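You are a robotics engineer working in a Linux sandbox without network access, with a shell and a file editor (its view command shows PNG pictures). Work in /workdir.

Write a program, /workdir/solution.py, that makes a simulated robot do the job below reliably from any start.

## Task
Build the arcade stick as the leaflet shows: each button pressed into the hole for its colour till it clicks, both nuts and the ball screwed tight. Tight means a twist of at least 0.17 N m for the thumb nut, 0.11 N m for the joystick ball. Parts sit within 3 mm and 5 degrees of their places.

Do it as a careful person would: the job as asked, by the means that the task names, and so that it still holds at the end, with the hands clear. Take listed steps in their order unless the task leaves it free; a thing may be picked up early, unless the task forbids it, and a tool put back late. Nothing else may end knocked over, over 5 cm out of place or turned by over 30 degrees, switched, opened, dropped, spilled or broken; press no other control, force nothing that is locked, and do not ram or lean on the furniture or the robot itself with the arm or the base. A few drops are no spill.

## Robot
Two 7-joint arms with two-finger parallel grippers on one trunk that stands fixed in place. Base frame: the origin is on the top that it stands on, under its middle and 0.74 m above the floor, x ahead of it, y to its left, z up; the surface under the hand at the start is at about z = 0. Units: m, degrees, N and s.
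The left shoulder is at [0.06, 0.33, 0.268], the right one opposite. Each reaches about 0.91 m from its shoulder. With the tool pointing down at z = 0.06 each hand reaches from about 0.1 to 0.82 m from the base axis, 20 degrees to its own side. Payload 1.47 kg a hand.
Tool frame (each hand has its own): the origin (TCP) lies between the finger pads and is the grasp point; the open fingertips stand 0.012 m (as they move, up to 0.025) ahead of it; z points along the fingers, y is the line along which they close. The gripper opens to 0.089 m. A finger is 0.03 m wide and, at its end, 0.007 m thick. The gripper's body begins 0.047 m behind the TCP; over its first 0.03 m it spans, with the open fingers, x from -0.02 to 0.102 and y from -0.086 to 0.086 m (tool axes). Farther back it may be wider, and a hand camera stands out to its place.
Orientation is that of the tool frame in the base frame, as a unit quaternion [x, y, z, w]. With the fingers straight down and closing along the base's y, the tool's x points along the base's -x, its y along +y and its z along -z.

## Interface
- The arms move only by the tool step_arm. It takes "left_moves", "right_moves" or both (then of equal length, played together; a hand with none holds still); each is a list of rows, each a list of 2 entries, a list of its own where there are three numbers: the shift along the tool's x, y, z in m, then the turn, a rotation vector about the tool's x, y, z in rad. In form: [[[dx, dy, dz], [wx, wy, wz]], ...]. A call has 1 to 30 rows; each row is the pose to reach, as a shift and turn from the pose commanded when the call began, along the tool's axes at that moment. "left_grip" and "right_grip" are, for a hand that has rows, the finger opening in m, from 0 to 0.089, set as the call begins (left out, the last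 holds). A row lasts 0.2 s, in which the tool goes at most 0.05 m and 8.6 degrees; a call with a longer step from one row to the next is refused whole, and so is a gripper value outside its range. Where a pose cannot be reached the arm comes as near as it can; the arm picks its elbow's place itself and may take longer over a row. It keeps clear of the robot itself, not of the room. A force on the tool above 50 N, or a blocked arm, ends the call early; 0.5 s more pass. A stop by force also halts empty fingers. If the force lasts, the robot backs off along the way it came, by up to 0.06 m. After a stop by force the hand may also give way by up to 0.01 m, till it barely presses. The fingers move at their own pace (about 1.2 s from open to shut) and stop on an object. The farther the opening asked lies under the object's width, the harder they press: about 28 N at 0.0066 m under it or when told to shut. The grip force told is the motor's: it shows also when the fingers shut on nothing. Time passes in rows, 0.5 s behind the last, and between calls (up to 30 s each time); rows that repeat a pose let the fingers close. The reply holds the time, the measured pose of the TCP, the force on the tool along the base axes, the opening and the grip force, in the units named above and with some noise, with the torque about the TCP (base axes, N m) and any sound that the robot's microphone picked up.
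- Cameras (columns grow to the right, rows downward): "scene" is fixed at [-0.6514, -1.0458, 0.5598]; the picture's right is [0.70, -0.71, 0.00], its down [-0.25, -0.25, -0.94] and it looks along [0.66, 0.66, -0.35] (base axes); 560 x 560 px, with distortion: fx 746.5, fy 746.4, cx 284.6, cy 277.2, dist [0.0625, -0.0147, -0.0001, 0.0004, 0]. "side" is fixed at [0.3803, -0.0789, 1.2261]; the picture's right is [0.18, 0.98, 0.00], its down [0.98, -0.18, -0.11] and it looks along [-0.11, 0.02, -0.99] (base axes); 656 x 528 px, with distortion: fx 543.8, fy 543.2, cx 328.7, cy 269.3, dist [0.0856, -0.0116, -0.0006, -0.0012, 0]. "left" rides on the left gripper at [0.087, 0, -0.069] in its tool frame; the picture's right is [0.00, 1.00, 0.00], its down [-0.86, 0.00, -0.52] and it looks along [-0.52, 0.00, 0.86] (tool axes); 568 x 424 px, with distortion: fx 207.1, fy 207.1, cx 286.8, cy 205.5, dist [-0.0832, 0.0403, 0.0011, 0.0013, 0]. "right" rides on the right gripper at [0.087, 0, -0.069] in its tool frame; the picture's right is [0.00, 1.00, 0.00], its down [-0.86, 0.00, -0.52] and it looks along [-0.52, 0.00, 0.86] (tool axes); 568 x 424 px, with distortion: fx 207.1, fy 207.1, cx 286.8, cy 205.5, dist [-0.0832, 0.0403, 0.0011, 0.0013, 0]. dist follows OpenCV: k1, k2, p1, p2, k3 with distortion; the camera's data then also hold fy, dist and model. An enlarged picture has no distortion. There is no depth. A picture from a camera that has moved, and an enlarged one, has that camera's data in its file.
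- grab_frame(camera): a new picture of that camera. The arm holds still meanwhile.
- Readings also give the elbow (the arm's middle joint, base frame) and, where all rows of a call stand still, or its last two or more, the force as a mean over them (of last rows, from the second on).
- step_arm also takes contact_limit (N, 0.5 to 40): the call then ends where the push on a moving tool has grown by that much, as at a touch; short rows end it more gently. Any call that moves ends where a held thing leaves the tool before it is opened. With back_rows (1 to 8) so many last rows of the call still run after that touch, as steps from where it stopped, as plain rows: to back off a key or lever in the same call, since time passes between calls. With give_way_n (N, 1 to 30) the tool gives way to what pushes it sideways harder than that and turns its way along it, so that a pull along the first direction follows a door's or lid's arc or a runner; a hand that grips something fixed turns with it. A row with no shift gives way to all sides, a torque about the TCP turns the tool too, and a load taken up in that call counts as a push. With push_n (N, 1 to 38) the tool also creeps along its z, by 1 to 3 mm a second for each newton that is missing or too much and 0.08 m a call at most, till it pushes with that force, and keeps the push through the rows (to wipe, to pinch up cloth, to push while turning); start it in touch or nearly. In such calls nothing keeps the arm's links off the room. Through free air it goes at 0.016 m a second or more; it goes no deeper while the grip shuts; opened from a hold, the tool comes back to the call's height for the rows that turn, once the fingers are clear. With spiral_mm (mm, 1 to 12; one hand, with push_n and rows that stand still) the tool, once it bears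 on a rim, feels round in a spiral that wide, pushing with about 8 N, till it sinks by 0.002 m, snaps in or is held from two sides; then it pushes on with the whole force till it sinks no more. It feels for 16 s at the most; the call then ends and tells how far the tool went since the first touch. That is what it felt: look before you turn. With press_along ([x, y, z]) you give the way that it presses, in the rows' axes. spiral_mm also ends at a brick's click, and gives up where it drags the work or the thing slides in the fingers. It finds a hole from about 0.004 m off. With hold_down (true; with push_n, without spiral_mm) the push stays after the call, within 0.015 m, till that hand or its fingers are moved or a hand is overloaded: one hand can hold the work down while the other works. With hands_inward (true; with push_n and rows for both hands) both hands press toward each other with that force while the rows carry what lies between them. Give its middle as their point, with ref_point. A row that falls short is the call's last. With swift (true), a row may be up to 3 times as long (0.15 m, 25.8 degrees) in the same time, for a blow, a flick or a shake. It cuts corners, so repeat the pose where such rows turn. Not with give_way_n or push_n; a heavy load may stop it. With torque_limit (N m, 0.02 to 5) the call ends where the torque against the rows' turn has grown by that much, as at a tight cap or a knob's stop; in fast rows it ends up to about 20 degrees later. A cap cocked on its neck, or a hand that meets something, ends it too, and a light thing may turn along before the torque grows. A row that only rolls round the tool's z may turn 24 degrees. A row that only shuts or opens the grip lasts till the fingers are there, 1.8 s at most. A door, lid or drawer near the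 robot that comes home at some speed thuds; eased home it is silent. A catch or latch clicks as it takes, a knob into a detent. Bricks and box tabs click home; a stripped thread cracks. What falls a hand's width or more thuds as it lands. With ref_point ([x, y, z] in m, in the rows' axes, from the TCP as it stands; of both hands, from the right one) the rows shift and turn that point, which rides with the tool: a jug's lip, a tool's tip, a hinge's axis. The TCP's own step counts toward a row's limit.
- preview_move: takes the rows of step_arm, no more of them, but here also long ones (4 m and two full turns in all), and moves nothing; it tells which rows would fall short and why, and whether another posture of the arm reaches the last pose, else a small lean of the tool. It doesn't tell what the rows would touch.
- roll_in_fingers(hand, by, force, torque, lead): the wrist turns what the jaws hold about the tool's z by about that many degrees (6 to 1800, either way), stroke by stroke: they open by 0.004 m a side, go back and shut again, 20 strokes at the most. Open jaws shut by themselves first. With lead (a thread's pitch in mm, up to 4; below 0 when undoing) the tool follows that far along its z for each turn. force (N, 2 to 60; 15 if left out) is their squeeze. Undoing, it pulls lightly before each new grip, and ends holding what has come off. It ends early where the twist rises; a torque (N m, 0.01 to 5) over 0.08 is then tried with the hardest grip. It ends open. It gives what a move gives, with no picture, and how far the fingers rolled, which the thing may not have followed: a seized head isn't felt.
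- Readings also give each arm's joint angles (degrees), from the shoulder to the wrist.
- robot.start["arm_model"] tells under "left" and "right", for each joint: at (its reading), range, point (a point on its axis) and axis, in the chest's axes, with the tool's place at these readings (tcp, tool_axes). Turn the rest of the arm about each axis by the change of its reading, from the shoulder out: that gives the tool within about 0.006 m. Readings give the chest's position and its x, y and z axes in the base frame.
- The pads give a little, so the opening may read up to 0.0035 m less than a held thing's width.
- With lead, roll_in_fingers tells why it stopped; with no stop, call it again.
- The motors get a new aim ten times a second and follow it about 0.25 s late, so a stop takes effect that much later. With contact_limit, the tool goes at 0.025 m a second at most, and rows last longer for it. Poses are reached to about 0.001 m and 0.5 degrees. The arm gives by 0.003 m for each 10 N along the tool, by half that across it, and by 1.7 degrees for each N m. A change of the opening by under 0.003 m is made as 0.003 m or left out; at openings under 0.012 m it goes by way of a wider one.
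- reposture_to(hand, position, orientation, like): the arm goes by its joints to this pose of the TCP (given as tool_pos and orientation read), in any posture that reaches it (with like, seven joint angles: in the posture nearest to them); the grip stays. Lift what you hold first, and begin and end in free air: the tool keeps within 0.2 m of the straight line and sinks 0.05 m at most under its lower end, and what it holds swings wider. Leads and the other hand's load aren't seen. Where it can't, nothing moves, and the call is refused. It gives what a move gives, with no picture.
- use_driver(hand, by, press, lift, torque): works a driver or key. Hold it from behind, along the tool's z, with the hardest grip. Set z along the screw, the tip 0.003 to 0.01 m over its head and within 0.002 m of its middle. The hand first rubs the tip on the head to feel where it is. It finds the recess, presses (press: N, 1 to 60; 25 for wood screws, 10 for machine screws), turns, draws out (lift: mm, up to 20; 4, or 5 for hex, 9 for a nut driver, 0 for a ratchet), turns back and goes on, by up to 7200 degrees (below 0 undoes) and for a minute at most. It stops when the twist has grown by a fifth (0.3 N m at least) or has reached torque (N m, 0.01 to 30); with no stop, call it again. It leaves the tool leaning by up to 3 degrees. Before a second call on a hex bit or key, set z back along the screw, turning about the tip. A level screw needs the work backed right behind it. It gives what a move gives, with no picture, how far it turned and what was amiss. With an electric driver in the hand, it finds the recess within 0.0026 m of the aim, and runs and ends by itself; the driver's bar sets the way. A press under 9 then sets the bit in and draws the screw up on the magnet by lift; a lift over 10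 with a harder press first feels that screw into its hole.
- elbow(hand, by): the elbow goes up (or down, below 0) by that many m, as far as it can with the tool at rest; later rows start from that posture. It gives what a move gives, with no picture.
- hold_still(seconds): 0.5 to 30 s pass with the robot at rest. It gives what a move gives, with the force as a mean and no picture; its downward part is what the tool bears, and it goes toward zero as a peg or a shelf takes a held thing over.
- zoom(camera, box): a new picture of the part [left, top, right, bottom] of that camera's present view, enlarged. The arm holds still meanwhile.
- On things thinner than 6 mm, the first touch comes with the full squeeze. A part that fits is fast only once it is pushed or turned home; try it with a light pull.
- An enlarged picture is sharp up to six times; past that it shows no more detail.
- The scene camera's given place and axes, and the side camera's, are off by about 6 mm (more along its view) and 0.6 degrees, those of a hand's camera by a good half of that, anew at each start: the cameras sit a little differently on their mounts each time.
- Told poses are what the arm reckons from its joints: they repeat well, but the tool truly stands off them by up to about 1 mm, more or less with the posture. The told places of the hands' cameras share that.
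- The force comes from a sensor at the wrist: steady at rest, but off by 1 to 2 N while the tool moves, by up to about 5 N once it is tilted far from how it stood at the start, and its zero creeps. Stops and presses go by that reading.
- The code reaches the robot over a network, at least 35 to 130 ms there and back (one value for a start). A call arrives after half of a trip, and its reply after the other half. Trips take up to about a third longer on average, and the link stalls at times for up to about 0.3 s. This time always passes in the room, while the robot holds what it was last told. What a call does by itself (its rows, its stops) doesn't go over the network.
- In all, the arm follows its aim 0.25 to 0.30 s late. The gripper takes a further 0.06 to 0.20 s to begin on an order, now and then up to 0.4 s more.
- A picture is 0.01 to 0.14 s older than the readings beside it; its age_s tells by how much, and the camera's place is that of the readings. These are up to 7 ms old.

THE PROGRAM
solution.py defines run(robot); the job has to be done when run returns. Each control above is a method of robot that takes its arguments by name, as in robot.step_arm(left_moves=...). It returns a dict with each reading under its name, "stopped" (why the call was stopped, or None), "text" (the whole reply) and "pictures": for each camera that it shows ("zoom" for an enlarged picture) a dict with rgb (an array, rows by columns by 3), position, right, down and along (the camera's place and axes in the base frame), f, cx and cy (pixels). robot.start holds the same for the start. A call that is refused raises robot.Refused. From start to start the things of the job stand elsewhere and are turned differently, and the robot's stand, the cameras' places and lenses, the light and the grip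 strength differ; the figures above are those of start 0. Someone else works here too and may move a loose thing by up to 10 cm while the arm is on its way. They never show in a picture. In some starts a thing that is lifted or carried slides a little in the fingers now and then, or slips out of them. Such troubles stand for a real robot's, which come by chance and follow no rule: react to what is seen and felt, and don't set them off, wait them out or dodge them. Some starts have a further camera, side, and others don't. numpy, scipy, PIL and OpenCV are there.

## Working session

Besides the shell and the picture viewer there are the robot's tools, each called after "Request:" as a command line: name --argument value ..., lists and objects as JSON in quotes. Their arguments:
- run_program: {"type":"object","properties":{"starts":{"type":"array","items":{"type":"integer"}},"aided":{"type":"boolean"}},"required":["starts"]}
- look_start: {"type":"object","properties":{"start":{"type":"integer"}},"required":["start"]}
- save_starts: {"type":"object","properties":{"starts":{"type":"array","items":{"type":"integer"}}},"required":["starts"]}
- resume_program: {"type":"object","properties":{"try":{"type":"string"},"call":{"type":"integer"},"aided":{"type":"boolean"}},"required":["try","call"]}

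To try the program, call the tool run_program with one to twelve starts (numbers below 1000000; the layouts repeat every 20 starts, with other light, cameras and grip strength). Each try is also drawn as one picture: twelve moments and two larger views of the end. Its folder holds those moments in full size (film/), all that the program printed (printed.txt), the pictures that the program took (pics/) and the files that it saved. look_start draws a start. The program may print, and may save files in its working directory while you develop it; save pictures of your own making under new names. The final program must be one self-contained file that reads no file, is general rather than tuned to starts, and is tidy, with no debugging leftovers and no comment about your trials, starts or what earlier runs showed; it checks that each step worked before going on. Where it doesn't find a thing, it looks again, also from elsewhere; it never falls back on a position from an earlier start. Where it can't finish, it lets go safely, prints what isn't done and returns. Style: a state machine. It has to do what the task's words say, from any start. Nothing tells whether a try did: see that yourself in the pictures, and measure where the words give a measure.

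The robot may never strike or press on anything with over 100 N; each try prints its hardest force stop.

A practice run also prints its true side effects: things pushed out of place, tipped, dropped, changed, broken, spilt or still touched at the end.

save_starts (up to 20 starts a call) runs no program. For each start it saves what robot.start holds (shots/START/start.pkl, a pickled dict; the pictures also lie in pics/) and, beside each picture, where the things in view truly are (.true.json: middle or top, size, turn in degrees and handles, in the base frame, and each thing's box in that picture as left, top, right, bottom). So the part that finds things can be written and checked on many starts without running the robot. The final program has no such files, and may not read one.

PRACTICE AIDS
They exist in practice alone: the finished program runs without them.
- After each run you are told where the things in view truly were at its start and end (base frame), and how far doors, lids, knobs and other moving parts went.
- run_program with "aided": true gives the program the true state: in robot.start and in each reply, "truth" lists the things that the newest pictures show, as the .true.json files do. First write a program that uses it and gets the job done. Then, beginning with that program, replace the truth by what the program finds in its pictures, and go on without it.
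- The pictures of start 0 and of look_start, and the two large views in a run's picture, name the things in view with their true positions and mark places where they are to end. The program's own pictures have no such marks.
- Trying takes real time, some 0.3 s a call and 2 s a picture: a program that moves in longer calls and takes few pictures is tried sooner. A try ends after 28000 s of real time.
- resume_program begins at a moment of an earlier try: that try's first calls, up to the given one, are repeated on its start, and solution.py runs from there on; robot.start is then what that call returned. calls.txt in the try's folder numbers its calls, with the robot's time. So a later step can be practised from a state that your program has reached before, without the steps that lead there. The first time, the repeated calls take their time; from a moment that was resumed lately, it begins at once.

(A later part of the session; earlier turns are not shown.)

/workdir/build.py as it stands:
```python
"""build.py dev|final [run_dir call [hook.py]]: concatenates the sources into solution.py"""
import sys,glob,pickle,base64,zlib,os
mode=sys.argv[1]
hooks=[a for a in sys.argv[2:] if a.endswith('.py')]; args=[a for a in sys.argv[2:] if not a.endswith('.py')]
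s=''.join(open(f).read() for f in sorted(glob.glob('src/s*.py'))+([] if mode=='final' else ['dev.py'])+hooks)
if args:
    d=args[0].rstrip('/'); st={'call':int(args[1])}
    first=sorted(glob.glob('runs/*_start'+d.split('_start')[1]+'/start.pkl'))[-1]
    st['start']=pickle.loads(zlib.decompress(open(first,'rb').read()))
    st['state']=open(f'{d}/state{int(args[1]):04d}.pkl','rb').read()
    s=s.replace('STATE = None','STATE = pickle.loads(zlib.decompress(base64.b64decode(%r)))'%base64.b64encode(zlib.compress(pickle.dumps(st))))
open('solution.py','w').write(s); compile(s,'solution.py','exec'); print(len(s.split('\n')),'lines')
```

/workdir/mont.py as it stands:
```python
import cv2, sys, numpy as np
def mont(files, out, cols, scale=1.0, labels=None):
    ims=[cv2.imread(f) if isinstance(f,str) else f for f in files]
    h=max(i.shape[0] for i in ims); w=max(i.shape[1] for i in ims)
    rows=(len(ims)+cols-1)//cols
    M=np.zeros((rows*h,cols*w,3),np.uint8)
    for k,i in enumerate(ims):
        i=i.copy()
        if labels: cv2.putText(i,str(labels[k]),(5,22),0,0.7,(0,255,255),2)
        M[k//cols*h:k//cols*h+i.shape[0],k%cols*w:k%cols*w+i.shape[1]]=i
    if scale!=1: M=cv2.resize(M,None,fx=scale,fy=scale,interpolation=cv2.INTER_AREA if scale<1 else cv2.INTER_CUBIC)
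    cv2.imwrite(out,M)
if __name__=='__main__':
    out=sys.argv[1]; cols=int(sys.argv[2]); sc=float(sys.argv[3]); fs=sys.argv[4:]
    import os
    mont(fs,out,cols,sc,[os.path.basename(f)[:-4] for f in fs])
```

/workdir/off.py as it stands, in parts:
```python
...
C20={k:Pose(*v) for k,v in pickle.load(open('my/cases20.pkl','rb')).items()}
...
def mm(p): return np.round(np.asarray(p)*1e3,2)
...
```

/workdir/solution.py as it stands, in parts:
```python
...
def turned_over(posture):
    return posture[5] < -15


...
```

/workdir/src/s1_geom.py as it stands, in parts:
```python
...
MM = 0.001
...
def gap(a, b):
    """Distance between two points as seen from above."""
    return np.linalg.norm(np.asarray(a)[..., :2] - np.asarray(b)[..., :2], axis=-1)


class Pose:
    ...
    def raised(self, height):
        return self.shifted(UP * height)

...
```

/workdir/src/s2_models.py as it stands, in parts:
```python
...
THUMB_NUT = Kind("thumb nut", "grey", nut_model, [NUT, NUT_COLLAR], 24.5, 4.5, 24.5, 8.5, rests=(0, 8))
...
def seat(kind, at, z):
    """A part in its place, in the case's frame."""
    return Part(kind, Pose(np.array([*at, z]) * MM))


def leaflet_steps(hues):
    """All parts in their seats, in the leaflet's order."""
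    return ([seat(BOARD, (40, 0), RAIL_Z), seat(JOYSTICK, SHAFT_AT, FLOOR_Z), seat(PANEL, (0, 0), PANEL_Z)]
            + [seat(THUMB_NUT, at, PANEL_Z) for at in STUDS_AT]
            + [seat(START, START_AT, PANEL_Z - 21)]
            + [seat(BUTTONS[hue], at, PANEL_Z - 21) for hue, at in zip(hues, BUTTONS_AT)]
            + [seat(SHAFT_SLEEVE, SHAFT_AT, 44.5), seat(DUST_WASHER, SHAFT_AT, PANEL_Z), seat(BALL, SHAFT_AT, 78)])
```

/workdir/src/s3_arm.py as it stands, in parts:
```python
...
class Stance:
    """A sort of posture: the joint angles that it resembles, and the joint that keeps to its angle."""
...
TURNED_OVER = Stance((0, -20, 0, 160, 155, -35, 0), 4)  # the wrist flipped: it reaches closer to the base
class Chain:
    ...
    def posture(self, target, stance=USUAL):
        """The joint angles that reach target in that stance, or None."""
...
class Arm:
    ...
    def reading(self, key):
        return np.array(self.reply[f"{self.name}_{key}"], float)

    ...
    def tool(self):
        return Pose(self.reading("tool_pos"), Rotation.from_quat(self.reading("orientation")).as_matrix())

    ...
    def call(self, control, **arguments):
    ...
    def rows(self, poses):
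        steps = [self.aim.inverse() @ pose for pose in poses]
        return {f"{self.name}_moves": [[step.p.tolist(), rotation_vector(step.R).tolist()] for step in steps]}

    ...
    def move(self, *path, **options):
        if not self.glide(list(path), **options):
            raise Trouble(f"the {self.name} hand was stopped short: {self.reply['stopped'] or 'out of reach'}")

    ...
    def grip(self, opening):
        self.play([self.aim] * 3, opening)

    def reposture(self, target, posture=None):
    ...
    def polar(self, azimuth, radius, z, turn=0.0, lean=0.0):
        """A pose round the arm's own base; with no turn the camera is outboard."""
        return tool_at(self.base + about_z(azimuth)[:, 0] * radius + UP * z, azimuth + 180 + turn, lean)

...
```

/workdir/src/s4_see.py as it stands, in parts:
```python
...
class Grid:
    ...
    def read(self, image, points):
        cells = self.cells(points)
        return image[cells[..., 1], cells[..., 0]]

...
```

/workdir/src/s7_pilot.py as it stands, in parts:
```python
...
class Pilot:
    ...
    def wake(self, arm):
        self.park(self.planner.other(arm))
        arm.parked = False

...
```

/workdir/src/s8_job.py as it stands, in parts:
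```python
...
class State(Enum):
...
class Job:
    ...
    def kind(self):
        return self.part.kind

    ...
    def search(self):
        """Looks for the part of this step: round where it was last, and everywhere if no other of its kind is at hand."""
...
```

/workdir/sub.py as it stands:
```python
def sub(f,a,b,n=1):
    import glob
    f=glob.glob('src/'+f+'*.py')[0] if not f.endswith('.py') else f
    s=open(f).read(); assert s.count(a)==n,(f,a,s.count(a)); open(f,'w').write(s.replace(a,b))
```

```bash
cd /workdir && sed -n '270,326p;393,446p' runs/041_start91/log.txt | grep -v -E "^#[0-9]+ (grab|zoom) [lr]$" | cut -c1-330; grep -n "def gripper_skin" -B22 -A16 src/s*.py | cut -c1-170
```

```text
== APPROACH after #611 thumb nut right cost 21.3 seats True stance 0/155 from [ 187.4 -519.1   -1. ] yaw -45.0 tilt 0.0 to [ 187.  -322.1   50.8] yaw 135.1 tilt 0.0
#612 936s step r grip=0.0445 p 206.9,-544.0,199.8 q -54,-43,-1,158,-1,65,1 F 1,-2,0 w 44.4/0 
#613 941s repo r  p 205.7,-545.4,199.8 q 21,-25,-60,134,155,-62,21 F 1,-2,0 w 44.4/0 
#614 prev r
#615 943s step r  p 187.2,-518.9,118.5 q 20,-22,-63,147,153,-47,24 F 1,-2,0 w 44.4/0 
== LOCATE after #615 
>>  fit locate thumb nut [ 190.  -519.5   -0.9] yaw -45.0 tilt 0.0 moved [2.2 1.5 0.2] sup 1.00 n 66
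#619 948s step r lim=8 p 190.2,-520.0,63.4 q 42,-16,-87,149,151,-35,25 F 1,-1,0 w 44.4/0 
>>  fit locate thumb nut [ 189.9 -519.4   -0.4] yaw -45.0 tilt 0.0 moved [-0.2  0.   0.4] sup 1.00 n 132
== PICK after #620 
#621 950s step r lim=6 p 190.0,-518.8,29.0 q 61,-18,-104,151,143,-30,34 F 1,-2,1 w 44.4/0 
#622 952s step r grip=0.0 p 190.0,-518.8,28.9 q 61,-18,-104,151,143,-30,34 F 1,-2,1 w 23.1/28 
#623 953s step r lim=12 p 189.8,-518.5,35.2 q 58,-17,-101,151,145,-30,32 F 1,-2,-0 w 23.1/28 
>>  fit measure_grip thumb nut [ 190.7 -518.7    5.8] yaw -45.2 tilt 0.1 moved [0.8 0.5 0.1] sup 0.90 n 53
>>  fit measure_grip thumb nut [ 190.9 -518.9    5.6] yaw -45.2 tilt 0.3 moved [ 1.1  0.5 -0.2] sup 0.90 n 53
== CARRY after #624 
#625 prev r right hand would fall short: row 28 (row 28: the arm would meet the robot's body; short by 0.008 m and 336.0 degrees; another posture of the arm reaches the last pose)
#626 prev r right hand would fall short: row 24 (row 24: the arm would meet the robot's body; short by 0.007 m and 336.0 degrees; another posture of the arm reaches the last pose)
#627 prev r right hand would fall short: row 23, 24, 25, 26, 27, 28, 29, 30 (row 23: joint 5, 7 at its end (1 is at the shoulder); short by 0.004 m and 58.0 degrees; another posture of the arm reaches the last pose)
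#628 prev r
#629 957s step r  p 206.9,-544.2,199.8 q 22,-25,-60,134,155,-62,22 F 1,-2,0 w 23.1/28 
#630 960s repo r  p 319.3,-313.9,199.4 q 82,-27,-61,134,154,-62,-98 F 1,-1,0 w 23.1/28 
#631 prev r
#632 964s step r  p 188.1,-322.1,94.9 q 63,-37,-39,168,149,-47,-82 F 1,-1,0 w 23.1/27 
== ALIGN after #632 
#633 965s step r  p 188.1,-322.1,94.8 q 63,-37,-39,168,149,-47,-82 F 1,-1,0 w 23.1/28 
>>  fit measure_grip thumb nut [ 186.4 -322.    65.5] yaw 135.1 tilt 0.2 moved [0.5 0.5 0. ] sup 0.97 n 57
>>  fit measure_grip thumb nut [ 186.2 -321.8   65.3] yaw 135.1 tilt 0.3 moved [ 0.7  0.5 -0.2] sup 0.93 n 55
>>  fit measure_case panel [ 246.2 -200.2   50.4] yaw -89.2 tilt 0.0 moved [ 0.2 -2.7  0.4] sup 0.88 n 247
#636 966s step r  p 187.1,-322.7,92.6 q 63,-37,-39,168,149,-47,-82 F 1,-2,0 w 23.1/29 
== INSERT after #636 
#637 967s step r lim=5 p 187.4,-322.7,84.7 q 64,-35,-40,169,148,-44,-82 F 1,-1,1 w 23.1/28 stopped in row 1 (right hand): TOUCH
== THREAD after #637 foot [ 0.4 -0.3  5. ]
#638 prev r right hand would fall short: row 3, 4, 5, 6, 7, 8, 9, 10, 11, 12, 13, 14, 15, 16, 17, 18, 19, 20, 21 (row 3: the arm would meet the robot's body; short by 0.0 m and 10.0 degrees; no clear posture reaches the last pose from here; it does with the tool turned by [-13.0, 8.0, 0.0] degrees about the base axes)
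!! TROUBLE thread the hand has no room to turn the thumb nut
== RECOVER after #638 foot [ 0.4 -0.3  5. ]
#639 968s step r lim=8 p 187.4,-322.9,84.7 q 64,-35,-40,169,148,-44,-82 F -0,-0,0 w 23.1/28 stopped in row 1 (right hand): TOUCH
#640 970s step r grip=0.0301 p 187.4,-322.9,84.6 q 64,-35,-40,169,148,-44,-82 F 0,-1,1 w 30.4/0 
#641 971s step r  p 187.2,-323.4,140.4 q 62,-45,-34,164,153,-59,-84 F 0,-1,0 w 30.4/0 
== SEARCH after #641 
#642 prev r
#643 974s step r  p 319.3,-315.1,201.6 q 81,-26,-60,133,155,-63,-100 F 0,-1,1 w 30.4/0 
#644 978s repo r  p 319.8,-315.4,199.3 q 3,-43,0,157,0,65,-0 F 1,-2,1 w 30.4/0 
>>  add thumb nut [ 290.  -270.3   70.3] yaw -150.6 tilt 4.7
== CHOOSE after #649 
== APPROACH after #695 thumb nut right cost 21.5 seats True stance 0/155 from [ 408.3 -200.6   -0.8] yaw 30.0 tilt 0.0 to [ 185.8 -323.1   50.4] yaw 135.8 tilt 0.0
#696 1080s step r grip=0.0445 p 410.8,-199.6,199.8 q 19,-16,1,139,0,58,-0 F 1,-2,1 w 44.4/0 
#697 1083s repo r  p 408.3,-199.9,199.8 q 144,-27,-105,109,152,-66,19 F 1,-1,1 w 44.4/0 
#698 prev r
#699 1085s step r  p 408.3,-200.5,117.7 q 150,-32,-114,116,144,-56,26 F 1,-1,0 w 44.4/0 
== LOCATE after #699 
>>  fit locate thumb nut [ 409.3 -198.6   -1.1] yaw 30.0 tilt 0.0 moved [ 1.9  1.3 -0.3] sup 1.00 n 66
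#702 1090s step r lim=8 p 409.5,-198.7,63.1 q 156,-37,-119,119,137,-50,32 F 1,-1,1 w 44.4/0 
>>  fit locate thumb nut [ 409.3 -198.5   -1.1] yaw 30.0 tilt 0.0 moved [-0.   0.1  0. ] sup 0.98 n 130
== PICK after #703 
#704 1092s step r lim=6 p 408.9,-198.3,27.7 q 160,-39,-124,120,133,-46,35 F 1,-1,1 w 44.4/0 
#705 1094s step r grip=0.0 p 408.8,-198.3,27.6 q 160,-39,-124,120,133,-46,35 F 1,-1,1 w 24.9/28 
#706 1095s step r lim=12 p 409.2,-198.3,35.1 q 159,-39,-123,120,134,-47,34 F 1,-1,0 w 24.9/28 
>>  fit measure_grip thumb nut [ 408.9 -197.4    7.3] yaw 29.9 tilt 0.0 moved [0.2 1.  1.6] sup 1.00 n 61
>>  fit measure_grip thumb nut [ 409.3 -197.2    7. ] yaw 29.9 tilt 0.4 moved [0.6 0.9 1.3] sup 1.00 n 61
== CARRY after #707 
#708 prev r
#709 1100s step r  p 282.2,-354.6,82.5 q 87,-34,-74,153,133,-48,-28 F 1,-1,0 w 24.9/28 
#710 1103s step r  p 187.3,-322.1,92.8 q 85,-55,-50,172,133,-60,-57 F 1,-1,0 w 24.9/27 
== ALIGN after #710 
#711 1104s step r  p 187.4,-322.1,92.8 q 85,-55,-50,172,133,-60,-57 F 1,-1,0 w 24.9/28 
>>  fit measure_grip thumb nut [ 185.9 -322.4   64.7] yaw 135.6 tilt 0.1 moved [ 0.6  0.3 -0.3] sup 0.98 n 60
>>  fit measure_grip thumb nut [ 185.7 -322.2   64.5] yaw 135.6 tilt 0.3 moved [ 0.8  0.3 -0.5] sup 0.98 n 60
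>>  fit measure_case panel [ 246.  -200.7   50.2] yaw -89.2 tilt 0.0 moved [ 0.4 -0.2  0.2] sup 0.83 n 230
#714 1105s step r  p 187.1,-323.7,90.7 q 85,-55,-51,172,133,-60,-58 F 1,-2,0 w 24.9/28 
== INSERT after #714 
#715 1106s step r lim=5 p 187.0,-323.7,86.7 q 86,-55,-52,173,132,-59,-57 F 1,-1,0 w 24.4/28 stopped in row 1 (right hand): TOUCH
#716 1113s step r push_n=8 spiral_mm=2.5 p 186.6,-323.7,83.2 q 86,-54,-53,173,132,-58,-58 F 1,-1,1 w 23.1/28 the right tool went since the first touch: [-0.0009, -0.0005, -0.0002] stopped in row 3 (right hand): it sank and bears again, or is held from two sides
#717 1114s step r  p 186.6,-323.7,83.2 q 86,-54,-53,173,132,-58,-58 F 2,-2,0 w 23.1/28 
== THREAD after #717 foot [0.4 0.9 4.9]
#718 prev r right hand would fall short: row 3, 4, 5, 6, 7, 8, 9, 10, 11, 12, 13, 14, 15, 16, 17, 18, 19, 20, 21 (row 3: the arm would meet the robot's body; short by 0.0 m and 10.0 degrees; no clear posture reaches the last pose from here; it does with the tool turned by [-13.0, 8.0, 0.0] degrees about the base axes)
!! TROUBLE thread the hand has no room to turn the thumb nut
== RECOVER after #718 foot [0.4 0.9 4.9]
#719 1115s step r lim=8 p 186.4,-323.8,93.7 q 85,-55,-51,172,134,-61,-59 F 1,-1,0 w 23.1/28 
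== ALIGN after #719 
#720 1116s step r  p 187.0,-323.3,93.9 q 85,-55,-50,172,134,-60,-58 F 1,-1,0 w 23.1/28 
>>  fit measure_grip thumb nut [ 183.6 -321.7   66. ] yaw 136.0 tilt 0.1 moved [2.8 0.  0.3] sup 0.92 n 54
>>  fit measure_grip thumb nut [ 183.6 -321.7   66.1] yaw 136.0 tilt 0.2 moved [2.7 0.  0.3] sup 0.92 n 54
>>  fit measure_case panel [ 245.3 -200.7   50.4] yaw -89.5 tilt 0.0 moved [ 0.  -0.7  0.4] sup 0.84 n 236
#723 1117s step r  p 187.8,-324.9,91.2 q 84,-55,-51,172,133,-60,-58 F 1,-1,0 w 23.1/28 
== INSERT after #723 
#724 1119s step r lim=5 p 187.5,-324.7,86.3 q 84,-54,-51,173,132,-59,-58 F 1,-1,-0 w 23.1/28 stopped in row 1 (right hand): TOUCH
#725 1124s step r push_n=8 spiral_mm=2.5 p 185.7,-323.8,83.3 q 84,-53,-51,174,132,-57,-57 F -2,-1,1 w 23.1/28 the right tool went since the first touch: [-0.0023, 0.0007, 0.0001] stopped in row 3 (right hand): it sank and bears again, or is held from two sides
#726 1125s step r  p 185.8,-323.8,83.7 q 84,-53,-51,174,132,-58,-57 F -2,-0,-0 w 23.1/28 
== THREAD after #726 foot [2.  0.5 5.4]
#727 prev r right hand would fall short: row 2, 3, 4, 5, 6, 7, 8, 9, 10, 11, 12, 13, 14, 15, 16, 17, 18, 19, 20, 21 (row 2: the arm would meet the robot's body; short by 0.0 m and 3.0 degrees; no clear posture reaches the last pose from here; it does with the tool turned by [-13.0, 8.0, 0.0] degrees about the base axes)
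src/s1_geom.py-282-OPEN = 0.089
src/s1_geom.py-283-FINGER_WIDTH = 32 * MM
src/s1_geom.py-284-FINGER_THICKNESS = 7 * MM
src/s1_geom.py-285-CAMERA_IN_TOOL = Pose([0.087, 0, -0.069], np.array([[0, 1, 0], [-0.8565, 0, -0.5161], [-0.5161, 0, 0.8565]]).T)
src/s1_geom.py-286-
src/s1_geom.py-287-
src/s1_geom.py-288-def fingertips(opening):
src/s1_geom.py-289-    """How far the fingertips stand ahead of the TCP: they swing on links 55 mm long."""
src/s1_geom.py-290-    return np.sqrt(0.055 ** 2 - (opening / 2 - 0.009) ** 2) - 0.030
src/s1_geom.py-291-
src/s1_geom.py-292-
src/s1_geom.py-293-def gripper_solids(opening):
src/s1_geom.py-294-    """What may hide things from the hand's own camera, in the tool frame."""
src/s1_geom.py-295-    tip = fingertips(opening)
src/s1_geom.py-296-    solids = [Box(0, 0, 0.078, 0.112, -0.2, -0.041)]
src/s1_geom.py-297-    for side in (1, -1):
src/s1_geom.py-298-        solids.append(Box(0, side * (opening / 2 + 4.7 * MM), FINGER_WIDTH + 3 * MM, 9 * MM, -0.05, tip + 1.2 * MM))
src/s1_geom.py-299-        solids.append(Box(0, side * (opening / 2 + 9 * MM), 20 * MM, 14 * MM, -0.05, tip - 5 * MM))
src/s1_geom.py-300-        solids.append(Box(0, side * (opening / 2 + 22 * MM), 30 * MM, 48 * MM, -0.08, tip - 35 * MM))
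src/s1_geom.py-301-    return solids
src/s1_geom.py-302-
src/s1_geom.py-303-
src/s1_geom.py:304:def gripper_skin(opening):
src/s1_geom.py-305-    """Points on the fingers, their links, the body, the camera and the wrist, in the tool frame."""
src/s1_geom.py-306-    tip = fingertips(opening)
src/s1_geom.py-307-    solids = [Box(0, 0, 0.078, 0.112, -0.12, -0.047, (4, 5)), Box(0.081, 0, 0.042, 0.096, -0.08, -0.047, (3, 7)),
src/s1_geom.py-308-              Box(0.05, 0, 0.07, 0.04, -0.055, -0.047, (5, 2)), Cylinder(0, 0, 0.1, -0.2, -0.13, 10)]
src/s1_geom.py-309-    for side in (1, -1):
src/s1_geom.py-310-        solids.append(Box(0, side * (opening / 2 + 3.5 * MM), 31 * MM, 7 * MM, tip - 38 * MM, tip, (6, 2)))
src/s1_geom.py-311-        solids.append(Box(0, side * (opening / 2 + 11 * MM), 18 * MM, 8 * MM, tip - 38 * MM, tip - 12 * MM, (3, 1)))
src/s1_geom.py-312-        solids.append(Box(0, side * (opening / 2 + 22 * MM), 28 * MM, 44 * MM, tip - 50 * MM, tip - 38 * MM, (3, 4)))
src/s1_geom.py-313-    return np.concatenate([solid.skin() for solid in solids])
src/s1_geom.py-314-
src/s1_geom.py-315-
src/s1_geom.py-316-class View:
src/s1_geom.py-317-    """One picture of a hand camera. mount is the camera's measured offset from its told pose."""
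src/s1_geom.py-318-
src/s1_geom.py-319-    def __init__(self, picture, opening, mount=np.zeros(6), gains=np.ones(3)):
src/s1_geom.py-320-        self.raw = np.asarray(picture["rgb"], np.float32)
```

```bash
cd /workdir && ls shots/11 shots/11/pics 2>/dev/null | head -20
```

```text
shots/11:
pics
start.pkl

shots/11/pics:
000_left.json
000_left.png
000_left.true.json
000_right.json
000_right.png
000_right.true.json
000_scene.json
000_scene.png
000_scene.true.json
000_side.json
000_side.png
000_side.true.json
```

View /workdir/runs/041_start91/film.png

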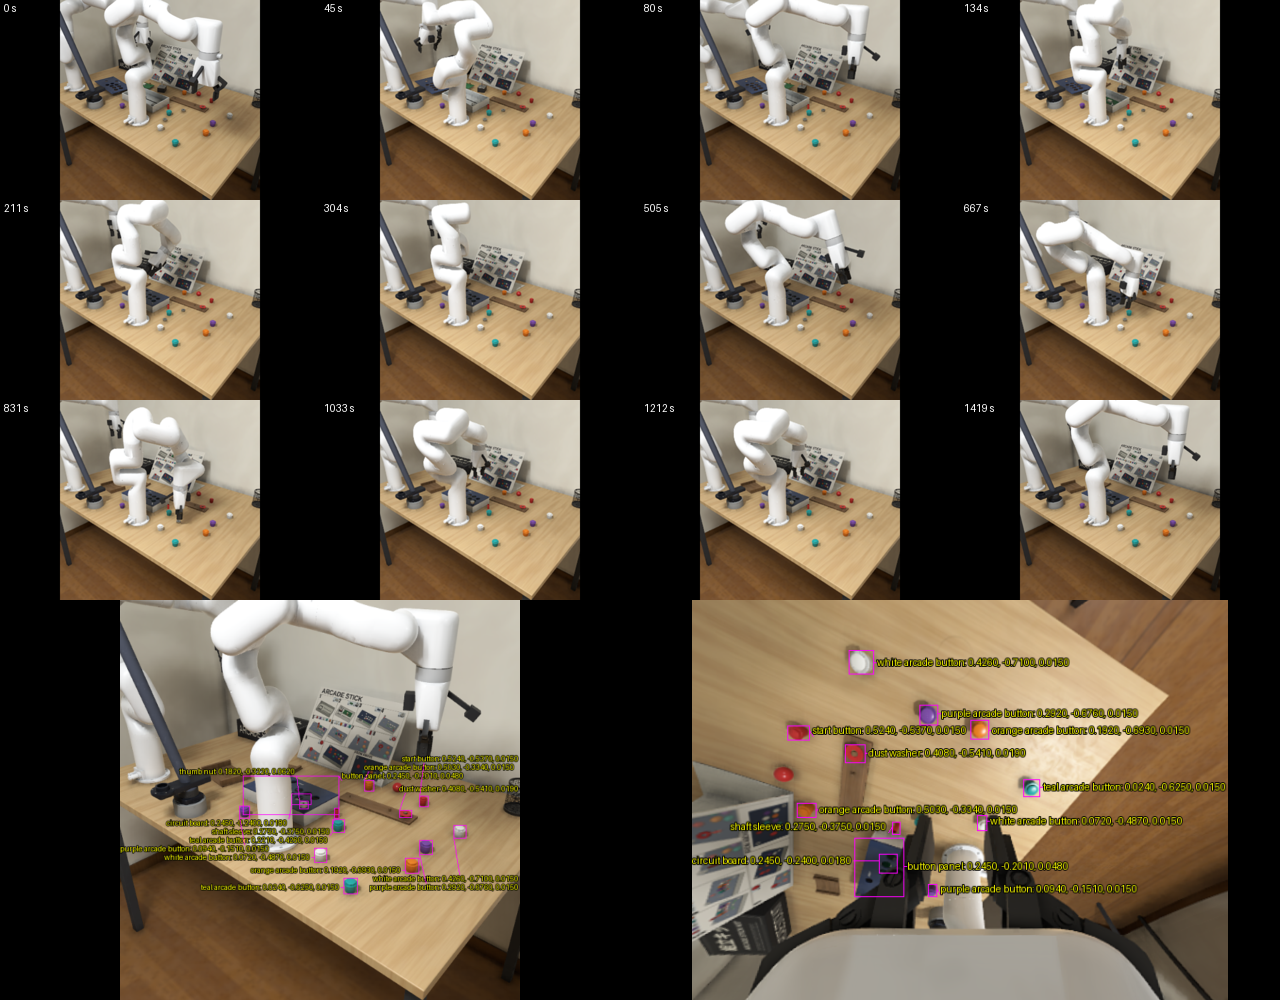

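```bash
cd /workdir && cat > h1.py <<'E'

def HOOK(job):
    arm = job.arms[1]
    job.pilot.wake(arm)
    for width in (0.0345, 0.024):
      arm.grip(width)
      arm.reposture(arm.polar(3, 0.26, 0.2, 0))
      hub = arm.polar(3, 0.17, 0.2, 0)
      arm.reposture(hub, arm.chain.posture(hub, TURNED_OVER))
      arm.move(arm.polar(3, 0.16, 0.13, 0))
      print('RES width', width, arm.reading('joint angles'))
      turns = list(range(25, -100, -5))
      for r in (0.122, 0.127, 0.133, 0.14, 0.15):
        for z in (0.078, 0.085, 0.095):
          line = ''
          for turn in turns:
            t = arm.call('preview_move', **arm.rows([arm.polar(3, 0.16, 0.12, turn), arm.polar(3, r, 0.11, turn), arm.polar(3, r, z, turn)]))['text']
            m = re.search(r'row 3: ([^;]*);', t) or re.search(r'\(row \d: ([^;]*);', t)
            line += '.' if not m else 'B' if 'body' in m[1] else 'J' if 'joint' in m[1] else '?'
          print(f'RES r {r} z {z} {line}')
    job.state = State.DONE
E
python3 build.py dev runs/039_start91 413 h1.py
```

```text
2520 lines
```

Request:
resume_program --try "runs/039_start91" --call 413

```text
start 91: the program ran to its end; ended at 762 s after 758 calls; force stops 0; side effects: none; picture: runs/042_start91/film.png
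truly, at the start (base frame, m): circuit board middle [0.416, -0.02, 0.019], turned 97.0 degrees; joystick unit middle [0.443, -0.178, 0.039], turned -157.0 degrees; button panel middle [0.244, 0.136, 0.026], turned -100.0 degrees; shaft sleeve middle [0.275, -0.375, 0.015], turned 135.0 degrees; dust washer middle [0.408, -0.541, 0.019], turned -87.0 degrees; thumb nut middle [0.154, -0.449, 0.007], turned 43.0 degrees; thumb nut middle [0.309, -0.466, 0.007], turned -104.0 degrees; orange arcade button middle [0.503, -0.334, 0.015], turned 92.0 degrees; teal arcade button middle [0.221, -0.426, 0.015], turned -52.0 degrees; white arcade button middle [0.426, -0.71, 0.015], turned -38.0 degrees; purple arcade button middle [0.292, -0.676, 0.015], turned 111.0 degrees; teal arcade button middle [0.024, -0.625, 0.015], turned -64.0 degrees; purple arcade button middle [0.094, -0.151, 0.015], turned 65.0 degrees; orange arcade button middle [0.192, -0.693, 0.015], turned -34.0 degrees; white arcade button middle [0.072, -0.487, 0.015], turned -54.0 degrees; start button middle [0.524, -0.537, 0.015], turned 21.0 degrees
truly, at the end (base frame, m): circuit board middle [0.248, -0.24, 0.018], turned -89.0 degrees; joystick unit middle [0.238, -0.115, 0.047], turned -180.0 degrees; button panel middle [0.247, -0.2, 0.048], turned -89.0 degrees; shaft sleeve middle [0.275, -0.375, 0.015], turned 135.0 degrees; dust washer middle [0.408, -0.541, 0.019], turned -87.0 degrees; thumb nut middle [0.192, -0.519, 0.007], turned 29.0 degrees; thumb nut middle [0.308, -0.077, 0.057], turned -27.0 degrees; orange arcade button middle [0.503, -0.334, 0.015], turned 92.0 degrees; teal arcade button middle [0.221, -0.426, 0.015], turned -52.0 degrees; white arcade button middle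 [0.426, -0.71, 0.015], turned -38.0 degrees; purple arcade button middle [0.292, -0.676, 0.015], turned 111.0 degrees; teal arcade button middle [0.024, -0.625, 0.015], turned -64.0 degrees; purple arcade button middle [0.094, -0.151, 0.015], turned 65.0 degrees; orange arcade button middle [0.192, -0.693, 0.015], turned -34.0 degrees; white arcade button middle [0.072, -0.487, 0.015], turned -54.0 degrees; start button middle [0.524, -0.537, 0.015], turned 21.0 degrees
RES width 0.0345 [  65.6  -36.9  -42.   159.3  150.3  -53.9 -134.6]
RES r 0.122 z 0.078 BBBBBBBBBBBBB...BBBBBBBBB
RES r 0.122 z 0.085 ................BBBBBBBBB
RES r 0.122 z 0.095 ................BBBBBBBBB
RES r 0.127 z 0.078 BBBBBBBBBBB......BBBBBBBB
RES r 0.127 z 0.085 .................BBBBBBBB
RES r 0.127 z 0.095 .................BBBBBBBB
RES r 0.133 z 0.078 ..................BBBBBBB
RES r 0.133 z 0.085 ..................BBBBBBB
RES r 0.133 z 0.095 ..................BBBBBBB
RES r 0.14 z 0.078 .....................BBBB
RES r 0.14 z 0.085 .....................BBBB
RES r 0.14 z 0.095 .....................BBBB
RES r 0.15 z 0.078 .........................
RES r 0.15 z 0.085 .........................
RES r 0.15 z 0.095 .........................
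RES width 0.024 [  64.9  -36.6  -41.6  159.3  150.5  -53.5 -134.9]
RES r 0.122 z 0.078 BBBBBBBBBBBBB....BBBBBBBB
RES r 0.122 z 0.085 .................BBBBBBBB
RES r 0.122 z 0.095 .................BBBBBBBB
RES r 0.127 z 0.078 BBBBBBBBBBB.......BBBBBBB
RES r 0.127 z 0.085 ..................BBBBBBB
RES r 0.127 z 0.095 ..................BBBBBBB
RES r 0.133 z 0.078 ...................BBBBBB
RES r 0.133 z 0.085 ...................BBBBBB
RES r 0.133 z 0.095 ...................BBBBBB
RES r 0.14 z 0.078 .........................
RES r 0.14 z 0.085 .........................
RES r 0.14 z 0.095 .........................
RES r 0.15 z 0.078 .........................
RES r 0.15 z 0.085 .........................
RES r 0.15 z 0.095 .........................
calls 1171 time 736s cpu 1s hues ['orange', 'teal', 'grey', 'purple', 'teal', 'purple', 'orange', 'grey']
```

```bash
cd /workdir && grep -n "THUMB_NUT\b" -A3 src/s2_models.py | cut -c1-220; grep -n "class Kind" -A32 src/s2_models.py | cut -c1-200; python3 - <<'E'
exec(open('off.py').read())
B=[np.array([.06,.33,0]),np.array([.06,-.33,0])]
for k in range(20):
    print(k, mm(C20[k].p[:2]).round(), *[f"{s.kind.name[:3]}:{min(gap((C20[k]@s.pose).p,b) for b in B)*1e3:.0f}" for s in leaflet_steps(['orange','teal','grey','purple','teal','purple','orange','grey']) if min(gap((C20[k]@s.pose).p,b) for b in B)<.2])
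E
```

```text
239:THUMB_NUT = Kind("thumb nut", "grey", nut_model, [NUT, NUT_COLLAR], 24.5, 4.5, 24.5, 8.5, rests=(0, 8))
240-START = button_kind("start button", "red", 24)
241-BUTTONS = {hue: button_kind(f"{hue} button".replace("grey", "white"), hue, 30) for hue in ("orange", "teal", "purple", "grey")}
242-SHAFT_SLEEVE = Kind("sleeve", "red", round_model([SLEEVE], tinted("red"), SLEEVE_BORE), [SLEEVE], 14, 15, 14, 23, rests=(0, 8))
--
245:SMALL_KINDS = [THUMB_NUT, START, *BUTTONS.values(), SHAFT_SLEEVE, DUST_WASHER, BALL]
246:KIT = {kind: 2 if kind is THUMB_NUT or kind in BUTTONS.values() else 1 for kind in [BOARD, JOYSTICK, PANEL] + SMALL_KINDS}
247-LAID_IN = (BOARD, JOYSTICK, PANEL, SHAFT_SLEEVE, DUST_WASHER)
248:TIGHT = {THUMB_NUT: 0.25, BALL: 0.17}  # N m, half as much again as the least that is tight
249-
250-
251-@dataclass(eq=False)
--
273:            + [seat(THUMB_NUT, at, PANEL_Z) for at in STUDS_AT]
274-            + [seat(START, START_AT, PANEL_Z - 21)]
275-            + [seat(BUTTONS[hue], at, PANEL_Z - 21) for hue, at in zip(hues, BUTTONS_AT)]
276-            + [seat(SHAFT_SLEEVE, SHAFT_AT, 44.5), seat(DUST_WASHER, SHAFT_AT, PANEL_Z), seat(BALL, SHAFT_AT, 78)])
201:class Kind:
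202-    """A kind of part. Its frame lies in its foot; lengths without a unit are in mm."""
203-    name: str
204-    hue: str
205-    model: object
206-    hull: list  # the main solid first
207-    width: float = 0  # between the fingers, in the grip that seats it
208-    tips: float = 0  # height of the fingertips over its foot, in that grip
209-    girth: float = 0  # between the fingers, in a leaning grip
210-    waist: float = 0  # height at which that grip takes it
211-    symmetry: int = 15  # a turn that leaves it the same
212-    rests: tuple = (0,)  # heights that it is commonly found at
213-    lying: float = 90  # its tilt when it lies on its side
214-
215-    def __post_init__(self):
216-        self.skin = np.concatenate([solid.skin() for solid in self.hull])
217-        self.middle = UP * (self.hull[0].z0 + self.hull[0].z1) / 2
218-        self.radius = gap(self.skin, self.middle).max()
219-
220-    def resting(self, place, yaw=0.0, tilt=0.0):
221-        """Its pose when it rests on place."""
222-        R = tipped(yaw, tilt)
223-        return Pose(place - np.append((R @ self.middle)[:2], (self.skin @ R[2]).min()), R)
224-
225-    def same_poses(self, pose):
226-        """The poses that can't be told from this one."""
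227-        if self in SMALL_KINDS and 2 < pose.tilt < 178:
228-            pose = Pose(pose.p, tipped(heading(pose.R[:, 2]), pose.tilt))
229-        return [pose @ flat(0, 0, 0, yaw) for yaw in range(0, 360, self.symmetry)]
230-
231-
232-def button_kind(name, hue, size):
233-    return Kind(name, hue, button_model(size, hue), button_solids(size), size - 6, 25, size + 3, 22.7, lying=84)
0 [300. -50.]
1 [250. 200.] joy:187 tea:193 sle:187 was:187 bal:187
2 [300. 250.]
3 [250. 200.] joy:187 tea:193 sle:187 was:187 bal:187
4 [300. 250.]
5 [ 250. -100.] thu:167
6 [250. 200.] joy:187 tea:193 sle:187 was:187 bal:187
7 [300.  50.]
8 [300. 150.]
9 [ 300. -250.] thu:183
10 [250. 200.] joy:187 tea:193 sle:187 was:187 bal:187
11 [ 250. -200.] thu:128 ora:183 whi:167
12 [300. 100.]
13 [300. 150.]
14 [300. 250.]
15 [300. 250.]
16 [300. 150.]
17 [300. 150.]
18 [300. 150.]
19 [300. 150.]
```

```bash
cd /workdir && python3 - <<'E'
from sub import sub
sub('s6','''            choices += [replace(grasp, stance=TURNED_OVER) for grasp in choices]
''','''            choices += [turned_over(grasp, kind is THUMB_NUT and gap(goals[0].p, arm.base) < 0.15) for grasp in choices]
''')
sub('s6','''def release_opening(''','''def turned_over(grasp, high):
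    """The same grasp with the wrist flipped; a high one keeps the hand off the arm's base over a low seat."""
    return replace(grasp, stance=TURNED_OVER, tool=grasp.tool.raised(4 * MM) if high and grasp.can_seat else grasp.tool)


def release_opening(''')
sub('s6','(1.0 if over else','(1.5 if over else')
E
python3 build.py dev runs/039_start91 413
```

```text
2504 lines
```

Request:
resume_program --try "runs/039_start91" --call 413

```text
start 91: the program ran to its end; ended at 2699 s after 1394 calls; force stops 3, the hardest at 77 N; side effects: none; picture: runs/043_start91/film.png
truly, at the start (base frame, m): circuit board middle [0.416, -0.02, 0.019], turned 97.0 degrees; joystick unit middle [0.443, -0.178, 0.039], turned -157.0 degrees; button panel middle [0.244, 0.136, 0.026], turned -100.0 degrees; shaft sleeve middle [0.275, -0.375, 0.015], turned 135.0 degrees; dust washer middle [0.408, -0.541, 0.019], turned -87.0 degrees; thumb nut middle [0.154, -0.449, 0.007], turned 43.0 degrees; thumb nut middle [0.309, -0.466, 0.007], turned -104.0 degrees; orange arcade button middle [0.503, -0.334, 0.015], turned 92.0 degrees; teal arcade button middle [0.221, -0.426, 0.015], turned -52.0 degrees; white arcade button middle [0.426, -0.71, 0.015], turned -38.0 degrees; purple arcade button middle [0.292, -0.676, 0.015], turned 111.0 degrees; teal arcade button middle [0.024, -0.625, 0.015], turned -64.0 degrees; purple arcade button middle [0.094, -0.151, 0.015], turned 65.0 degrees; orange arcade button middle [0.192, -0.693, 0.015], turned -34.0 degrees; white arcade button middle [0.072, -0.487, 0.015], turned -54.0 degrees; start button middle [0.524, -0.537, 0.015], turned 21.0 degrees
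truly, at the end (base frame, m): circuit board middle [0.361, -0.169, 0.021], turned -45.0 degrees; joystick unit middle [0.267, -0.086, 0.048], turned -135.0 degrees; button panel middle [0.333, -0.141, 0.051], turned -45.0 degrees; shaft sleeve middle [0.275, -0.375, 0.015], turned 135.0 degrees; dust washer middle [0.476, -0.425, 0.019], turned -96.0 degrees; thumb nut middle [0.374, -0.271, 0.062], turned 81.0 degrees; thumb nut middle [0.291, -0.01, 0.057], turned 18.0 degrees; orange arcade button middle [0.529, -0.317, 0.015], turned -21.0 degrees; teal arcade button middle [0.221, -0.426, 0.015], turned -52.0 degrees; white arcade button middle [0.426, -0.71, 0.015], turned -38.0 degrees; purple arcade button middle [0.292, -0.676, 0.015], turned 111.0 degrees; teal arcade button middle [0.024, -0.625, 0.015], turned -64.0 degrees; purple arcade button middle [0.094, -0.151, 0.015], turned 65.0 degrees; orange arcade button middle [0.192, -0.693, 0.015], turned -34.0 degrees; white arcade button middle [0.072, -0.487, 0.015], turned -54.0 degrees; start button middle [0.524, -0.537, 0.015], turned 21.0 degrees
TIGHTEN: the hand has no room to turn the thumb nut
TIGHTEN: the hand has no room to turn the thumb nut
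TIGHTEN: the thumb nut does not get tight
TIGHTEN: the hand has no room to turn the thumb nut
TIGHTEN: the hand has no room to turn the thumb nut
TIGHTEN: the thumb nut is not on its thread
LOCATE: the thumb nut is not where it was
LOCATE: the thumb nut is not where it was
APPROACH: the right arm finds no way to its place
APPROACH: the right arm finds no way to its place
CARRY: the right hand was stopped short: stopped in row 16 (right hand): the force on the tool passed its limit at 61 N (the readings are from after the stop); the commanded pose is now the measured one
CARRY: the right hand was stopped short: stopped in row 3 (right hand): the force on the tool passed its limit at 60 N (the readings are from after the stop); the commanded pose is now the measured one
CARRY: the right hand was stopped short: stopped in row 3 (right hand): the force on the tool passed its limit at 77 N (the readings are from after the stop); the commanded pose is now the measured one
LOCATE: the thumb nut is not where it was
Not done: thumb nut, start button, orange button, teal button, white button, purple button, teal button, purple button, orange button, white button, sleeve, washer, ball
calls 1807 time 2699s cpu 227s hues ['orange', 'teal', 'grey', 'purple', 'teal', 'purple', 'orange', 'grey']
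```

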